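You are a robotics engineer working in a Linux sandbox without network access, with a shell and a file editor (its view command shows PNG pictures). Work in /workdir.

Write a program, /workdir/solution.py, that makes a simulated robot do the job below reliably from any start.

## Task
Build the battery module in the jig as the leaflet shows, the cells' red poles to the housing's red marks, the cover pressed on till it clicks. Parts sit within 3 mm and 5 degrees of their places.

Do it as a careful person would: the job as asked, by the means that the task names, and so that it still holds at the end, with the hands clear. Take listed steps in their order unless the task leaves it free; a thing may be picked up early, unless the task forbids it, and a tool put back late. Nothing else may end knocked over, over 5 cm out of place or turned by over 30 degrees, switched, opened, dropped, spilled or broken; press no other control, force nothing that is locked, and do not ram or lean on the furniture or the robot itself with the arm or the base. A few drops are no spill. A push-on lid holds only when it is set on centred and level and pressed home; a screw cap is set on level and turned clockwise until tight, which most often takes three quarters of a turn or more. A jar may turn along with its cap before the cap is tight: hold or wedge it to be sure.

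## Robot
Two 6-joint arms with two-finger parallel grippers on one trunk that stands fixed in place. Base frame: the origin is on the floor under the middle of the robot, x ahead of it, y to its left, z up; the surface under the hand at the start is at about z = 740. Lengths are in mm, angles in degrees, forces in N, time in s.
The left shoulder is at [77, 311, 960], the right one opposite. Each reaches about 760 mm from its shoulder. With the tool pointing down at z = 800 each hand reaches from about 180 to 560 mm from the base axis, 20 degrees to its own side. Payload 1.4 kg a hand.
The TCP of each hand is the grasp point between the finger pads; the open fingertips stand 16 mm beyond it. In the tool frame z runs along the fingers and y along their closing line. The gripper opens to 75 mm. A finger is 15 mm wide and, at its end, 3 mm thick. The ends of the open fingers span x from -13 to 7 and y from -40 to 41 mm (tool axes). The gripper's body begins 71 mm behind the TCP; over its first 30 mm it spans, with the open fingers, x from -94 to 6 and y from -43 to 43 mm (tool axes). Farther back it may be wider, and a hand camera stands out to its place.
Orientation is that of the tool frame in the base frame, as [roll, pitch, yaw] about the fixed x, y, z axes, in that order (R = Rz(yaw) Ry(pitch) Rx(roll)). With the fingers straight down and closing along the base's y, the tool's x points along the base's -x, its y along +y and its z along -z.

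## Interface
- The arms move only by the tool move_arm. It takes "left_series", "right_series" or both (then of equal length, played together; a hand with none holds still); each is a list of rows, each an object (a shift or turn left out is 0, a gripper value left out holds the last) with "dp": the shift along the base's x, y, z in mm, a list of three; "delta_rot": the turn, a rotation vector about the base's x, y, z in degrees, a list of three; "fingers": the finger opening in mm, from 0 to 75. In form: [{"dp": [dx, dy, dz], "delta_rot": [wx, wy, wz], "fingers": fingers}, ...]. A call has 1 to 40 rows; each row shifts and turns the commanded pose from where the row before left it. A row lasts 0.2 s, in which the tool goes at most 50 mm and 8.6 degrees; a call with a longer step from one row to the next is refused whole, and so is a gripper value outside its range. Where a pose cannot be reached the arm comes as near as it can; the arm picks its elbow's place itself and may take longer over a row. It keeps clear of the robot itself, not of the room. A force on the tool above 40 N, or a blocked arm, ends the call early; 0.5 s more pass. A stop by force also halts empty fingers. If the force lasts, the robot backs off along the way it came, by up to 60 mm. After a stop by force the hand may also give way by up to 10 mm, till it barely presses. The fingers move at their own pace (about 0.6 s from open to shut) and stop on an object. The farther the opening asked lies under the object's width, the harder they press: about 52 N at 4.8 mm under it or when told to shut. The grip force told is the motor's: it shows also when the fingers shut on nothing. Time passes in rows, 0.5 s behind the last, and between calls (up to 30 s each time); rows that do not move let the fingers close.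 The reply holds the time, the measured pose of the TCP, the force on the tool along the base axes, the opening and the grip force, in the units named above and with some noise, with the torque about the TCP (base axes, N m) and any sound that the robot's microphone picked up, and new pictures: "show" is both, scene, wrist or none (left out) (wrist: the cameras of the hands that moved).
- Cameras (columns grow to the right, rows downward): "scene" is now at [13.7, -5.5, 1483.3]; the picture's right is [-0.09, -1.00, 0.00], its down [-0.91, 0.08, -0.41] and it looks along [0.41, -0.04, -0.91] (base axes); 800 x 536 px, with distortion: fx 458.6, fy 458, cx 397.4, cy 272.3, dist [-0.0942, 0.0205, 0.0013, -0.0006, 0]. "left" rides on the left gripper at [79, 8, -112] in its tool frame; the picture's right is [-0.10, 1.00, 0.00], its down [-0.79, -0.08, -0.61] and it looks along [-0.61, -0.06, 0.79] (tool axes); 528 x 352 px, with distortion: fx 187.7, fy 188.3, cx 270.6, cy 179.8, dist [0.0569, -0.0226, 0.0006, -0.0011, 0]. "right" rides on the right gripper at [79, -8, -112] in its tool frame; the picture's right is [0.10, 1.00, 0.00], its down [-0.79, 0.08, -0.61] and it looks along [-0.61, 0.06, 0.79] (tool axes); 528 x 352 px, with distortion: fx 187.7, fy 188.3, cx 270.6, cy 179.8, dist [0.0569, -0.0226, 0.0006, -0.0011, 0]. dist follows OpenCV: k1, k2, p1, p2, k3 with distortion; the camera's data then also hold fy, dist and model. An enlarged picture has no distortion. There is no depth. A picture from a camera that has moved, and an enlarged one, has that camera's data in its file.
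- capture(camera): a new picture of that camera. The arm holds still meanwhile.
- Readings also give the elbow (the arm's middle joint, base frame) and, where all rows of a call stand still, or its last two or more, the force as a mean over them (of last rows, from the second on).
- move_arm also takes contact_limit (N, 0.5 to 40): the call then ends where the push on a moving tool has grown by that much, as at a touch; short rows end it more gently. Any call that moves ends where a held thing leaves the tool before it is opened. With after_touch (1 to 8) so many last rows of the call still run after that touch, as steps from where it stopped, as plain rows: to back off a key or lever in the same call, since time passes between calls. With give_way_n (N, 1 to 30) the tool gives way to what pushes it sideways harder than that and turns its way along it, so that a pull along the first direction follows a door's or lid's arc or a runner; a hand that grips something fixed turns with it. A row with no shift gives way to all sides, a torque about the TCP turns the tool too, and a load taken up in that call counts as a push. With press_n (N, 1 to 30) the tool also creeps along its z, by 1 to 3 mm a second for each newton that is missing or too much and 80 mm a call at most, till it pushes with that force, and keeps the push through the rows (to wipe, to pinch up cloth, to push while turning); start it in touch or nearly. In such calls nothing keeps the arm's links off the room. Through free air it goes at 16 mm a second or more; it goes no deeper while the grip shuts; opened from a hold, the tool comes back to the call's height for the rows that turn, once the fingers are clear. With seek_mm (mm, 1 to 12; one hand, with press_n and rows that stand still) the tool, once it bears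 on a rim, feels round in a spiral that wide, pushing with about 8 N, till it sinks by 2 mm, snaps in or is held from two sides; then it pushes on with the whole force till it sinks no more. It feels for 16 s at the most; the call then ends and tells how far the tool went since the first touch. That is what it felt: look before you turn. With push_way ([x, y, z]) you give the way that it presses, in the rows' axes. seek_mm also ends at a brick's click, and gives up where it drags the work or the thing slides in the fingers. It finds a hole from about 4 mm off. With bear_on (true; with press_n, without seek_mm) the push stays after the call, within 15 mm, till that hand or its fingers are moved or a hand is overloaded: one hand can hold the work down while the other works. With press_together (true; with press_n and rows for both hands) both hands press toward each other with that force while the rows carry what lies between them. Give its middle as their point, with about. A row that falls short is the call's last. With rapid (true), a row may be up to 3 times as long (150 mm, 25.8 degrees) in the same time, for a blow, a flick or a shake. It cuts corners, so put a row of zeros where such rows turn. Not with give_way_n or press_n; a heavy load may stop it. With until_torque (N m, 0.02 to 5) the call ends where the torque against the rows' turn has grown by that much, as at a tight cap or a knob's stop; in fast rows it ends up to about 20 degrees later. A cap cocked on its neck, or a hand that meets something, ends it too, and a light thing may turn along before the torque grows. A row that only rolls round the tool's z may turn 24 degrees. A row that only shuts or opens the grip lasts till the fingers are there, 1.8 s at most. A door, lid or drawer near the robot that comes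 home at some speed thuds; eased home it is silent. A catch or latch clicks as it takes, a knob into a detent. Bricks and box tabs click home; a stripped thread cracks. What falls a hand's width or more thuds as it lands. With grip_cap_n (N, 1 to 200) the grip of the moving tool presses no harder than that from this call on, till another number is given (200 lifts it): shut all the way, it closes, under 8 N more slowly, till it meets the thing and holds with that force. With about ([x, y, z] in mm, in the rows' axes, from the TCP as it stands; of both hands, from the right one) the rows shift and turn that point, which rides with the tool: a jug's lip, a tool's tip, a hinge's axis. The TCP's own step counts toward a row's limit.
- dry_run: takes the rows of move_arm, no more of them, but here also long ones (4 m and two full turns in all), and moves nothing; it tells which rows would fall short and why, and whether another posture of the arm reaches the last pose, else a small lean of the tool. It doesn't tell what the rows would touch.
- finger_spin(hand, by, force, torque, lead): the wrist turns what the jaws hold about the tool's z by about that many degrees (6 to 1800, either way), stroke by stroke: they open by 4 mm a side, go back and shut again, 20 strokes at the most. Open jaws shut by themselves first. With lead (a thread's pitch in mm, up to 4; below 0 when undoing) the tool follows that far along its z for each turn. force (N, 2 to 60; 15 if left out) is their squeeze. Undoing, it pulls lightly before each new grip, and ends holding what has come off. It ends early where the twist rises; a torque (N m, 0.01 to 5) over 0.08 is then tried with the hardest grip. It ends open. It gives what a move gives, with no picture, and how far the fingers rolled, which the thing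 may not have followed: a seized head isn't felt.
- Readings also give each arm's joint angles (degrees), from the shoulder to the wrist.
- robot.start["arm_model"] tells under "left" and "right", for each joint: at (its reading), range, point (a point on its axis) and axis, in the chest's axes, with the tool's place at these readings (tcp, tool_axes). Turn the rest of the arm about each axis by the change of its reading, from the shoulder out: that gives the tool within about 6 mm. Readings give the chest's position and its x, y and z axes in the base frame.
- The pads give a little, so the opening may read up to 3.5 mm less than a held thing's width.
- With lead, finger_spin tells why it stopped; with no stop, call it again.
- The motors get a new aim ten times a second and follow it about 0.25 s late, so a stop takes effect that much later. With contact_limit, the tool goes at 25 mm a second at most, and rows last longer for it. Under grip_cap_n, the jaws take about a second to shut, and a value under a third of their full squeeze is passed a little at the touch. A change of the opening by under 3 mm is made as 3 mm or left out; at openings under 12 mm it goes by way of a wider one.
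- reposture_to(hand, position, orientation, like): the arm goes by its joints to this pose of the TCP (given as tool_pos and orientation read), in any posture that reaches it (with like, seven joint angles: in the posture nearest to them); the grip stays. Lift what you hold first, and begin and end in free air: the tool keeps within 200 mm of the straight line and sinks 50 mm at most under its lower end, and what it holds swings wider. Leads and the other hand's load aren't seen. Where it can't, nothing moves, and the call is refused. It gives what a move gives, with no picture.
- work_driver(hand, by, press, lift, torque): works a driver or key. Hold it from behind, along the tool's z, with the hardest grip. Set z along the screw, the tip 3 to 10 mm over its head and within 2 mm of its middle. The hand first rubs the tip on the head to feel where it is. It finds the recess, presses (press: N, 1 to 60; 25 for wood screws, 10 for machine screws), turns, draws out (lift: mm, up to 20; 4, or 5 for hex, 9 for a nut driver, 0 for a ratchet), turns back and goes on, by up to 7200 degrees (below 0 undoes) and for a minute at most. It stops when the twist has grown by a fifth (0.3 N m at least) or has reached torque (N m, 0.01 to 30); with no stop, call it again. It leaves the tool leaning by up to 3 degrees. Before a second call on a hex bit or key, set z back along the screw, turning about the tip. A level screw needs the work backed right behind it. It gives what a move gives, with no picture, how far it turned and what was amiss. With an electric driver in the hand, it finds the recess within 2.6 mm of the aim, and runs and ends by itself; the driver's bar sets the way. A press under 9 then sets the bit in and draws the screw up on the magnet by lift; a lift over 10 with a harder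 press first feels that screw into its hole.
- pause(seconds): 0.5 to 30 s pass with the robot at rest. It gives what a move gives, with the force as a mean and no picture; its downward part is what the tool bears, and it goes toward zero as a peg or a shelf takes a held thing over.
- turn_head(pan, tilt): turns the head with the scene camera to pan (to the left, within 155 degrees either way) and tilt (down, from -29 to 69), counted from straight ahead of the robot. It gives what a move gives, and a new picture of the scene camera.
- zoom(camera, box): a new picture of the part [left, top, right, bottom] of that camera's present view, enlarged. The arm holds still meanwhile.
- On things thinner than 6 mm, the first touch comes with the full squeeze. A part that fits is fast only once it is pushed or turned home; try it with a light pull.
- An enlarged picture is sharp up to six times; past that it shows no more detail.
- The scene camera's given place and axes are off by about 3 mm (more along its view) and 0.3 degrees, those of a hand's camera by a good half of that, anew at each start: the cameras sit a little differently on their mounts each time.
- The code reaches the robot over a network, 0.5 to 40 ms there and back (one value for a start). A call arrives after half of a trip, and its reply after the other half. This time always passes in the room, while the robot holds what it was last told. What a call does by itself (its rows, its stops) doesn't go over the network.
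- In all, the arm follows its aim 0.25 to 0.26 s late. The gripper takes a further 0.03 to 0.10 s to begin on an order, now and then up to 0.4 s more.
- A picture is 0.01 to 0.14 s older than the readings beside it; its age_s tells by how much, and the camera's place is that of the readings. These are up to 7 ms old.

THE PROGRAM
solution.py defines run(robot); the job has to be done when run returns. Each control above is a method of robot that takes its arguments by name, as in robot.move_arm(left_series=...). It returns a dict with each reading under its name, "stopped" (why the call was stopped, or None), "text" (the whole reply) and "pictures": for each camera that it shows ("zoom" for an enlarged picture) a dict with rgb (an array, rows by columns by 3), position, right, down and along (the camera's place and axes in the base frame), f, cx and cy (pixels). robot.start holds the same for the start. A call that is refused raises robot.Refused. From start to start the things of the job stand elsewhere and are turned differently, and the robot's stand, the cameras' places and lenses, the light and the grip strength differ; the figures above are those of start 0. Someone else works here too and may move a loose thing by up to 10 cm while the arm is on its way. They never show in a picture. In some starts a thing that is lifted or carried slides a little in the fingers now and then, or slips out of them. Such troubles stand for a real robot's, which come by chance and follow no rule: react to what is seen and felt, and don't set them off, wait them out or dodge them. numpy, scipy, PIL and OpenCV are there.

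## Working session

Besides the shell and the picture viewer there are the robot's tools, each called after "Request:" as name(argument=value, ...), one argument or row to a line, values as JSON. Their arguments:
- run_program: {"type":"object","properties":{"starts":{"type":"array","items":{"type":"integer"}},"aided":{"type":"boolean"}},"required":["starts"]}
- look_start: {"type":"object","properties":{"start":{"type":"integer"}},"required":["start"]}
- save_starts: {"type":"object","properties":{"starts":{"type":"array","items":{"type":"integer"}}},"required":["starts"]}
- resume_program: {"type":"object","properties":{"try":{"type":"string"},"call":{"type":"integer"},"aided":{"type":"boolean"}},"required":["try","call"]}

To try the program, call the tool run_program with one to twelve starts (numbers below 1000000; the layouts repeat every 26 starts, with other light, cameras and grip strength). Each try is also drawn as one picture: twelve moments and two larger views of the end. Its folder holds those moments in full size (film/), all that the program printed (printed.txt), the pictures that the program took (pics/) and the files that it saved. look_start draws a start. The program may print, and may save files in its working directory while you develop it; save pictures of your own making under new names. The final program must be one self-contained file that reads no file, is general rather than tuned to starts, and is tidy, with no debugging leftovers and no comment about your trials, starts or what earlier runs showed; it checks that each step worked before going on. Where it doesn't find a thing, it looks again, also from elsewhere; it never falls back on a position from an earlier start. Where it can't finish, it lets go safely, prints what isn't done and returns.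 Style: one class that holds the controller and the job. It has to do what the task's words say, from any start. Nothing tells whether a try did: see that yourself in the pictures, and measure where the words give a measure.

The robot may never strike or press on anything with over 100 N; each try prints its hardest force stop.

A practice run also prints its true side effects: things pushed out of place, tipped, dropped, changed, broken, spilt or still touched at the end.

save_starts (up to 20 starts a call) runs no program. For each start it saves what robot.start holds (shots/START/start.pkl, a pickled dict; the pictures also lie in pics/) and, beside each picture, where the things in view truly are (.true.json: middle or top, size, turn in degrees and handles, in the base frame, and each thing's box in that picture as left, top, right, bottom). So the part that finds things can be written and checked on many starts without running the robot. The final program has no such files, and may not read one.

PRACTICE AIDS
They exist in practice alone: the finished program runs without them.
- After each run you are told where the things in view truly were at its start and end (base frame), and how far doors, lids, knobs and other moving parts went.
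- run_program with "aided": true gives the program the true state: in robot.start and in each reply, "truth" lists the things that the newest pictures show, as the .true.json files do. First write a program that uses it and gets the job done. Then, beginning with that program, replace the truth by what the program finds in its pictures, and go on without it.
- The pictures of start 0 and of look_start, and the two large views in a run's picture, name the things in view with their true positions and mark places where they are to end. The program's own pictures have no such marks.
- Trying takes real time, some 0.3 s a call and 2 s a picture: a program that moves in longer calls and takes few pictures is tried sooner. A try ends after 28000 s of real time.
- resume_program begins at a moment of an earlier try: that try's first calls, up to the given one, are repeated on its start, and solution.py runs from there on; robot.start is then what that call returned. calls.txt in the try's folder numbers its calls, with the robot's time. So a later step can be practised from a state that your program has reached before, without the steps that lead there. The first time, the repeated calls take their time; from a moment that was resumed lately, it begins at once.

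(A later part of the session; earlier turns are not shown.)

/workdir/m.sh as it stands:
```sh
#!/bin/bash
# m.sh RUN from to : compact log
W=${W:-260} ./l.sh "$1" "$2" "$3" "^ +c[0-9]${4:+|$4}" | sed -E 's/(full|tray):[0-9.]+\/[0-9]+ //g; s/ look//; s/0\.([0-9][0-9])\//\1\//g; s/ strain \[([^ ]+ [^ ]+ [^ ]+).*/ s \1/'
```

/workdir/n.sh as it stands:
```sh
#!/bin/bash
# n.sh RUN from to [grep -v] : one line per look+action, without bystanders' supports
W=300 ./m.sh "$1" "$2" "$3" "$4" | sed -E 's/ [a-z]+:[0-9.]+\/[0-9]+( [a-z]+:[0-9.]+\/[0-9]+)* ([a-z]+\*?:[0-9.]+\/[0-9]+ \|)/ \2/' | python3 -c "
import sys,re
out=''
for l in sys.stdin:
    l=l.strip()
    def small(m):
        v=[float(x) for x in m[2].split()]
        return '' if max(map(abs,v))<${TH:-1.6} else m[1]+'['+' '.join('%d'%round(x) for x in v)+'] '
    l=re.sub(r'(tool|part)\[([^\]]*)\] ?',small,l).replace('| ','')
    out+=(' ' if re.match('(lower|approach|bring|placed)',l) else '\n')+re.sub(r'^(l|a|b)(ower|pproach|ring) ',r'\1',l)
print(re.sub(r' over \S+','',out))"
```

```bash
cd /workdir; for a in "29_7:separator 1:separator 2" "29_9:separator 2:separator 3"; do IFS=: read r f t <<<"$a"; ./n.sh $r "$f" "$t" | grep -o ' l\[.*' | sed -E 's/ l\[//; s/\] s/ |/' | awk '{printf "%s %s %s r%s %s|%s %s %s;  ", $1,$2,$3,$4,$6,$8,$9,$10; if(NR%4==0)print ""}'; echo; echo; done
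```

```text
0.3 -3.9 -86.9 r-0.2 0.5|0 0 0;  -1.7 -0.9 -78.7 r-0 0.2|0.8 -0 -1;  -1.1 0.8 -73.1 r-0.1 0|0.6 -0.4 -0.3;  -0.9 0.7 -69.7 r0.2 -0|0.4 -0.2 0.4;  
1.2 -0 -63.8 r-0.6 0.1|-0.5 -0.1 -0.8;  0.5 0.6 -64.3 r-0.5 0.2|-0.2 -0.1 0.3;  -0.9 2 -65 r-0.2 0.1|1 -0.3 2;  0.7 0.4 -60.2 r-0.3 0.2|0.2 -0.9 -0.5;  
-0.6 1.5 -60.6 r-0 0.1|1.1 -1.4 1.8;  0 0.8 -58.1 r-0.1 0.2|1.2 -1.3 0.7;  0.7 -0.2 -55.3 r-0.4 0.1|0.6 -1 0.6;  -0.4 0.4 -53.9 r0.1 0.2|0.8 -1.2 3.1;  
-0.5 0.5 -51.4 r0.5 0.2|1.2 -1.6 2.3;  -0.6 0.8 -48.7 r0.7 0.5|1.4 -2 2.5;  0.4 -0.5 -45.1 r0.5 0.1|0.9 -1.7 1.4;  0.2 -0.5 -42.3 r0.6 0.1|0.8 -0.9 2.4;  
-0.2 -0.3 -39.9 r0.5 0.3|0.9 -0.9 2.6;  -0.4 -0.2 -37.3 r0.5 0.3|0.6 -1.2 2.6;  -0.7 -0.2 -35.2 r0.4 0.2|0.9 -1.4 2.8;  -0.3 -0.5 -32.5 r0.4 0.2|0.9 -1.3 2.3;  
-0.5 -0.6 -30.7 r0.4 -0.2|1.5 -0.3 3.3;  -0.7 -0.6 -28.3 r0.3 -0.2|1.7 -0.5 2.9;  -1.1 -0.2 -26.8 r0.2 0.2|2.2 -0.6 3.3;  -1.4 -0.5 -24.5 r0.2 -0|2.5 -1 3.1;  
-1.8 -0.1 -24.2 r-0.1 0.7|3.3 -0.9 4;  -2.6 1.9 -23.6 r0 1.4|5.5 -1.7 4.2;  -2.3 2 -23.7 r0 1.6|6.6 -2.2 5.2;  -2.8 1.2 -22.8 r0.6 0.6|6 -3.5 4.6;  
-3 1.2 -22.8 r0.8 0.7|6.7 -4 4.8;  -5.9 1.8 -31.2 r0.7 0.8|0 0 0;  -3.5 1.5 -29 r1.5 0.5|1.3 -0.7 -1;  -2.1 1.6 -29.6 r1.4 0.2|2.2 -2.8 0.4;  
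-0.2 1.6 -28.3 r1.3 0.1|2.2 -2.9 0.2;  -0.2 1.4 -29 r1.2 -0.2|2 -3.8 2.8;  0 1.3 -28.8 r1 -0.1|1.8 -3.8 4.7;  -0.6 1.2 -26.5 r0.4 -0.1|2.7 -5.1 3.8;  
-0.4 1 -26 r0.4 -0.4|2.5 -5.6 5.3;  -0.3 1.3 -25.7 r-0.1 0.4|3.5 -5 5.5;  -0.2 1.3 -25.6 r-0.1 0.4|3.5 -5.7 5.9;  -1.5 1.4 -24.4 r0 0.4|4.6 -6.3 5.1;  
-1.6 1.2 -24.4 r0.3 -0.2|5.6 -6.4 6;  -0.2 2.1 -31.6 r0.3 0|0 0 0;  0.1 1.9 -31.2 r0.5 -0.2|0.6 -0.3 0.8;  0.4 1.9 -30.1 r0.4 0|1 -0.9 1.2;  
0.3 1.9 -29.5 r0.6 -0.3|0.7 -2.2 1.7;  -0 2.2 -27.7 r1.2 0.1|0.7 -2.8 1.3;  -0 2.1 -27.5 r1.3 -0.1|0.9 -4.4 1.8;  -0.1 2.1 -27.1 r1.3 0|1 -5.3 2.4;  
-0.1 2.1 -27.4 r1.4 -0.1|1.1 -5.6 3;  -0.4 2 -27.6 r1.2 -0.1|1.4 -5.7 4.1;  -1 1.8 -26.8 r0.9 -0.1|2.3 -5.6 4.7;  -0.9 1.6 -26.5 r0.4 -0.3|2.7 -6 6.1;  
-1.9 1.6 -23.7 r0.1 -0.3|4.7 -5.8 4.6;  -1.9 1.6 -23.6 r0.1 -0.4|5.5 -5.9 5.2;  -1.8 1.6 -23.8 r0.1 -0.4|6 -5.9 6.2;  -1.7 1.6 -23.5 r0 -0.4|5.8 -6 6.8;  
-1.6 1.5 -21.8 r-0.1 0.3|5.9 -6.4 5.6;  -1.5 1.5 -21.7 r-0.1 0.3|6 -6 6.5;  -1.5 1.5 -21.7 r-0.1 0.4|6.2 -6.1 6.7;  -1.4 1.5 -21.7 r-0.1 0.4|6 -6 7;  
-1.4 2.1 -20.5 r-0.3 0.3|5.4 -7.1 6.3;  

3.1 -0.1 -83.5 r-0.1 1|0 0 0;  -1.7 1.2 -78.1 r0.1 0.3|0.8 -0.5 -0.1;  -0.8 -1.7 -67.9 r-0.2 -0.1|0.1 -0.1 -1.6;  -1.8 -0 -67 r0.1 -0|0.3 -0 -0;  
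0.7 0.1 -63.4 r-0.1 0.2|-0.2 -0.2 -0.3;  0.2 0.5 -63.2 r-0 0.1|0 0.1 0.3;  -0.9 1.4 -63.6 r0.1 0|0.6 -1 1.7;  0.2 0.3 -59.4 r-0 0.2|0.9 -0.6 -0.6;  
-0.9 1.3 -59.8 r-0.3 0.1|1.7 -1.5 1.7;  0.4 -0.2 -54.9 r0 0|1.2 -1.1 -1.3;  -0.2 0.1 -51.8 r-0.9 0.3|1.4 -0.5 0.9;  0.5 -0.5 -46.4 r-0.7 0.2|1.1 -0.4 0.6;  
0.5 -0.5 -43.7 r-0.6 0.1|0.9 0.1 1.7;  -0.3 0.1 -42.5 r-0.4 0.2|0.7 0.2 3.4;  -0.8 0.1 -41.8 r-0.4 0.1|1.3 0.4 4.3;  0 -0.5 -38.4 r-0.2 -0|1.1 0 1.7;  
0 -0.5 -35.9 r-0.2 -0|0.8 -0.1 2.8;  -0.3 -0.2 -34.3 r-0.1 -0|1.3 0.2 2.9;  -0.7 0.2 -31.3 r-0.3 0.1|1.7 -0.2 2.2;  -0.1 -0.4 -28.4 r-0.3 0|1.2 -0.2 1.9;  
-0.7 0.2 -27.5 r-0.2 0|2.1 0.4 4.3;  -0.8 0.2 -26.4 r-0.3 0|2.6 -0.6 3.4;  -1.3 0.5 -25 r-0.1 0.1|3.2 -1.5 3.9;  -1.5 0.2 -22.2 r-0.1 -0.2|4.1 -0.9 2.5;  
-1.5 0.8 -24.1 r0.2 0.3|5.2 -0.9 5;  -0.7 0.8 -25.7 r0.1 0.3|5.8 -1.3 6;  -1.4 -0.2 -24.6 r0.1 -0.7|6.5 -1.9 4.4;  -1.2 0.2 -23.4 r0.7 -0.2|5.4 -2.3 4.7;  
-0.8 -0.5 -24.3 r0.5 -0.2|5.2 -2.2 5.4;  -2.8 1.2 -31.3 r0.6 0.5|0 0 0;  -0.4 -0.8 -28.6 r0.8 -0.5|-1.1 -0.1 -1.7;  -1.5 0.8 -28.9 r1.1 0.2|-0.7 -0.9 3.2;  
-1.6 1 -27.5 r0.9 0|-0.3 -1.4 4.1;  -1.9 1 -26.9 r0.7 -0|1.1 -1 5.3;  -0.7 -0.5 -25.6 r0.4 -0.6|3 -0.1 5;  -0.6 -0.6 -25.6 r0.5 -0.6|3 0.4 5.5;  
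-0.6 0.6 -25.3 r0.1 0.3|3.2 -0.8 5.8;  -1.7 0.8 -24.4 r0.3 0.2|4.6 -1.6 5.3;  -1.5 1.5 -33.6 r0.2 -0.1|0 0 0;  0.3 -0.1 -29.3 r0.1 -0.6|0.1 1.4 -1.8;  
0.4 -0.1 -26.7 r0.3 -0.6|-0.9 1 1.7;  -1.2 1.4 -24.4 r0.6 0|-0 0.1 4;  -1.7 1.6 -21.5 r0.8 0.4|2.1 0.6 2.9;  -1.3 1.4 -22.4 r0.6 0.4|1.7 -1.2 3.9;  
-1.3 -0.1 -17.8 r0.4 -0.7|3.4 -1.7 1.5;  
```

```bash
cd /workdir && wc -l src/* && cat src/d_arm.py
```

```text
  154 src/a_geom.py
  129 src/b_models.py
  439 src/c_vision.py
  156 src/d_arm.py
   73 src/e_plan.py
  699 src/f_job.py
 1650 total
# ---------------------------------------------------------------------------- the arms' geometry

SHOULDER = np.array([60.0, -300.0, 960.0])  # of the right arm; the left arm is its mirror image
SHOULDER_OUT, UPPER_ARM, FOREARM, WRIST = 20.0, 264.0, 252.24, 74.0
WRIST_TO_TOOL = np.array([44.2, 0.0, 166.2])
FINGER_TIP = 15.0
SIDES = ("left", "right")
LEANS = sorted({*np.arange(0, 8, 0.5), *range(-30, 62, 2)}, key=abs)


def mirrored(side, pose):
    flip = np.diag([1.0, -1.0, 1.0, 1.0])
    return pose if side == "right" else flip @ pose @ flip


def joints_of(side, pose):
    """The joint angles that put the tool at a pose; the elbow's is zero when the arm is stretched."""
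    pose = mirrored(side, pose)
    x, z = pose[:3, 0], pose[:3, 2]
    wrist = apply(pose, -WRIST_TO_TOOL) - SHOULDER
    out = unit(wrist * (1, 1, 0))
    pitch = np.arctan2(z @ out, z[2]) % (2 * np.pi)
    far, high = wrist @ out - SHOULDER_OUT - WRIST * np.sin(pitch), wrist[2] - WRIST * np.cos(pitch)
    elbow = np.arccos(np.clip((far ** 2 + high ** 2 - UPPER_ARM ** 2 - FOREARM ** 2) / (2 * UPPER_ARM * FOREARM), -1, 1))
    shoulder = np.arctan2(far, high) - np.arctan2(FOREARM * np.sin(elbow), UPPER_ARM + FOREARM * np.cos(elbow))
    unrolled = out * np.cos(pitch) - UP * np.sin(pitch)
    return np.degrees([np.arctan2(out[1], out[0]), shoulder, elbow, pitch - shoulder - elbow,
                       np.arcsin(z @ np.cross(UP, out)), np.arctan2(np.cross(unrolled, x) @ z, unrolled @ x)])


def links_at(side, joints):
    """The poses of the upper arm, the forearm, the wrist and the tool."""
    swing, shoulder, elbow, bend, aside, roll = joints
    end, links = at(*SHOULDER, swing) @ at(x=SHOULDER_OUT), []
    for angle, length in ((shoulder, UPPER_ARM), (elbow, FOREARM), (bend, WRIST)):
        links.append(end @ pose_of(turn=(0, angle, 0)))
        end = links[-1] @ at(z=length)
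    links.append(end @ pose_of(turn=(-aside, 0, 0)) @ at(yaw=roll) @ at(*WRIST_TO_TOOL))
    return [mirrored(side, link) for link in links]


def tool_at(side, joints):
    return links_at(side, joints)[-1]


def likeness(a, b, width):
    return np.exp(-0.5 * ((a[..., None, :] - b) ** 2).sum(-1) / width ** 2)


def reading_error(arm, read):
    """The shift and the turn from a tool pose as read to the true one, going by what the pictures have shown."""
    if not arm.sightings:
        return np.zeros(6)
    joints = joints_of(arm.side, read)
    postures, errors = (np.array(column) for column in zip(*arm.sightings))
    smooth, latest = likeness(np.array([joints, postures[-1]]), postures, 120) @ arm.weights
    return smooth + likeness(joints, postures[-1:], 30) * (errors[-1] - latest)


def note_sighting(arm):
    """Records where the tool was seen to be at the present readings."""
    joints = joints_of(arm.side, arm.read)
    others = [s for s in arm.sightings if np.linalg.norm(s[0] - joints) > 6]
    arm.sightings = others + [(joints, difference(arm.tool.pose, arm.read))]
    postures, errors = (np.array(column) for column in zip(*arm.sightings))
    arm.weights = np.linalg.solve(likeness(postures, postures, 120) + 0.03 * np.eye(len(postures)), errors)


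def true_pose(arm, read):
    return moved(read, reading_error(arm, read))


def reading_for(arm, pose):
    """The pose that is read when the tool truly has this one."""
    read = pose
    for _ in range(3):
        read = moved(pose, -reading_error(arm, read))
    return read


def joints_at(arm, read):
    """The joint angles that go with a pose as read, but for the elbow's true one where that is nearer to its end."""
    joints = joints_of(arm.side, read)
    joints[2] = min(joints[2], joints_of(arm.side, true_pose(arm, read))[2] + 4)
    return joints


def joint_margin(arm, read, ease=0):
    """How far the joints are from the ends of the ranges in which the arm moves well.
    Ease asks for that much more bend in the elbow, which makes for steadier steps."""
    low, high = np.array([-70, -60, 18 + ease, -71, -80, -113]), np.array([85, 100, 145, 99, 80, 113])
    joints = joints_at(arm, read)
    return min((joints - low).min(), (high - joints).min())


def reach_margin(arm, pose):
    return joint_margin(arm, reading_for(arm, pose))


def leaned(arm, read, ease=0):
    """A pose as read, leaned about the fingertips or the held part's foot as little as the arm needs to reach it."""
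    out = unit((read[:3, 3] - mirrored(arm.side, at(*SHOULDER))[:3, 3]) * (1, 1, 0))
    pivot = at(*arm.held.pose[:3, 3]) if arm.held else at(z=FINGER_TIP)
    best = (-np.inf, read)
    for angle in LEANS:
        option = moved(read @ pivot, np.r_[0, 0, 0, angle * np.cross(out, UP)]) @ inverse(pivot)
        margin = joint_margin(arm, option, ease)
        if margin >= 0:
            return option
        if margin > best[0]:
            best = (margin, option)
    return best[1]


def within_reach(arm, pose, ease):
    return true_pose(arm, leaned(arm, reading_for(arm, pose), ease))


def aim_for(arm, pose):
    return leaned(arm, reading_for(arm, pose))


def unhurried(arm, start, end):
    """Splits a row up where the arm is nearly stretched, since the hand sways there if the elbow turns fast."""
    elbows = [joints_at(arm, read)[2] for read in (start, end)]
    return between(start, end, int(np.ptp(elbows) / (0.3 + max(min(elbows), 15) ** 2 / 600)) + 1)


def between(start, end, count):
    """So many evenly spaced poses from start, which is left out, to end."""
    step = difference(end, start)
    return [moved(start, step * (k + 1) / count) for k in range(count)]


def line(start, end, pace):
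    """Poses from start to end, at most pace mm or 7 degrees apart."""
    step = difference(end, start)
    return between(start, end, int(max(np.linalg.norm(step[:3]) / pace, np.linalg.norm(step[3:]) / 7)) + 1)


def raised(pose, height):
    return at(z=height) @ pose


def surface_points(name, spacing=5.0):
    """Points along all edges of a model."""
    ends = MODELS[name].points[MODELS[name].edges]
    return np.vstack([np.linspace(a, b, int(np.linalg.norm(b - a) / spacing) + 2) for a, b in ends])


FINGER_POINTS, PALM_POINTS = surface_points("finger +"), surface_points("palm", 15.0)


def finger_points(opening):
    finger = FINGER_POINTS + (0, opening / 2, 0)
    return np.vstack([finger, finger * (1, -1, 1)])
```

```bash
cd /workdir && cat src/e_plan.py
```

```text
# ------------------------------------------------------------------------------ the leaflet's steps

def grip_of(side, tips, yaw, tilt, width, leans=False):
    """A way to hold a part: the hand, the tool's pose in the part's frame, the width between the fingers,
    and whether the tool may lean over to reach it."""
    return Record(side=side, pose=tool_pose(tips, yaw, tilt) @ at(z=-FINGER_TIP), width=width, leans=leans)


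def centred(in_hand, grip):
    """A part's pose in the hand once the closing fingers have squared it up and centred it between them."""
    across = in_hand[:3, :3] @ grip.pose[:3, 1]
    touch = apply(in_hand @ grip.pose, (0, 0, FINGER_TIP - 5))
    squaring = Rotation.align_vectors([(0, 1, 0)], [across])[0].as_rotvec(degrees=True)
    return pose_of(touch * (1, 0, 1), squaring) @ at(*-touch) @ in_hand


def kind_of(count, colour, patch, period=360, spare=16, top=None, pinches=()):
    """A kind of thing: how many there are, the colour and the width of the patch by which it is spotted,
    the turn after which it looks the same, how much wider the fingers open round it, and where to press on it.
    A pinch is the yaw, the width and the fingertips' place of the grips that shift it or stand it up again."""
    grips = [grip_of(side, tips, yaw + flip, tilt, width) for yaw, width, tips in pinches
             for side, flip, tilt in product(SIDES, (0, 180), range(-180, 180, 15))]
    rests = [at(yaw=yaw) @ pose_of(turn=(0, angle, 0)) @ at(yaw=-yaw) for yaw, _, _ in pinches for angle in (90, -90)]
    return Record(count=count, colour=colour, patch=patch, period=period, spare=spare, top=top, grips=grips, rests=rests)


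KINDS = {
    "full jig": kind_of(1, "yellow", 25),
    "cell": kind_of(4, "blue", 40, spare=20, top=(0, 0, 71.8), pinches=[(0, 22, (0, 0, 44)), (90, 54, (0, 0, 44))]),
    "tray": kind_of(1, "slate", 180, 180),
    "full rack": kind_of(1, "pale", 100, 180),
    "cover": kind_of(1, "pale", 80, spare=22, top=(4, 0, 74), pinches=[(0, 46, (4, 0, 68))]),
    "frame": kind_of(1, "pale", 60, 180, spare=14, top=(0, 0, 2.9), pinches=[(90, 56, (0, 0, 6))]),
    "bar": kind_of(3, "red", 20, 180, top=(0, 0, 18), pinches=[(0, 11, (0, 0, 10)), (0, 41, (0, 0, 4))]),
    "red pillar": kind_of(1, "red", 18, 15, top=(0, 0, 33.6), pinches=[(0, 13.6, (0, 0, 18))]),
    "black pillar": kind_of(1, "black", 18, 15, top=(0, 0, 33.6), pinches=[(0, 13.6, (0, 0, 18))]),
    "board": kind_of(1, "pale", 18, top=(0, 12, 13.4), pinches=[(0, 22, (0, 16, 8))]),
    "separator": kind_of(3, "pale", 40, 180, top=(0, 0, 57.8), pinches=[(90, 53.6, (0, 0, 36))]),
}


def step_of(label, name, place, grips, gate, on=(), entry=((0, 0, 25),), release=10, slack=1.0, drop=0, leeway=0):
    """A part's place in the jig's frame, and how it gets there. The close fit begins gate mm above the place.
    It fits onto the parts of the steps named in on. Entry lists way points, counted from the gate.
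    The fingers let go by opening release mm wider than the part, and slack is how well it must be lined up."""
    return Record(label=label, name=name, place=place, grips=grips, gate=gate, on=on, entry=entry,
                  release=release, slack=slack, drop=drop, leeway=leeway)


def cell_step(number, grip_y, tilt):
    y, turn = CELL_YS[number - 1], 0 if number % 2 else 180
    aside = {1: -7, 2: -5, 3: 0, 4: 7}[number]
    grip = grip_of("right", apply(at(yaw=turn), (0, grip_y, 57)), 90 + turn, tilt, 54)
    return step_of(f"cell {number}", "cell", at(0, y, 4, turn), [grip], 40,
                   entry=((-75, aside, 14), (-62, aside, 14), (-35, aside, 14), (0, 0.6 * aside, 14)))


def cells(*numbers):
    return [f"cell {number}" for number in numbers]


STEPS = [cell_step(1, 1.5, 36), cell_step(4, 5, 10), cell_step(2, 2.5, 26), cell_step(3, 2, 20)]
STEPS += [step_of(f"separator {k}", "separator", at(0, (2 - k) * PITCH, 16), [grip_of("left", (0, 0, 47), 0, 42, 3.6)],
                  60, cells(k, k + 1), release=5, slack=0.9, drop=21) for k in (1, 2, 3)]
STEPS += [step_of("frame", "frame", at(z=76), [grip_of("right", (-26.5, 0, 5), 90, 15, 3, True)],
                  26, cells(1, 2, 3, 4)),
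          step_of("board", "board", at(z=79), [grip_of("right", (2, 16, 6.5), 0, 32, 22)], 8, ["frame"], ((0, 0, 35),))]
STEPS += [step_of(f"bar {k}", "bar", at(x, (2 - k) * PITCH, 79), [grip_of("right", (2, 0, 9), 0, 30, 11)],
                  10, cells(k, k + 1), ((0, 0, 35),), release=3) for k, x in ((1, POLE_X), (3, POLE_X), (2, -POLE_X))]
STEPS += [step_of(name, name, at(-POLE_X, CELL_YS[k - 1], 79), [grip_of("right", (0, 2, 18), 90, tilt, 13.6)],
                  10, cells(k), ((0, 0, 35),)) for name, k, tilt in (("red pillar", 1, 36), ("black pillar", 4, 10))]
STEPS += [step_of("cover", "cover", at(z=44), [grip_of("right", (7, 0, 67), 0, tilt, 46) for tilt in range(35, 71, 5)],
                  68, leeway=6)]
```

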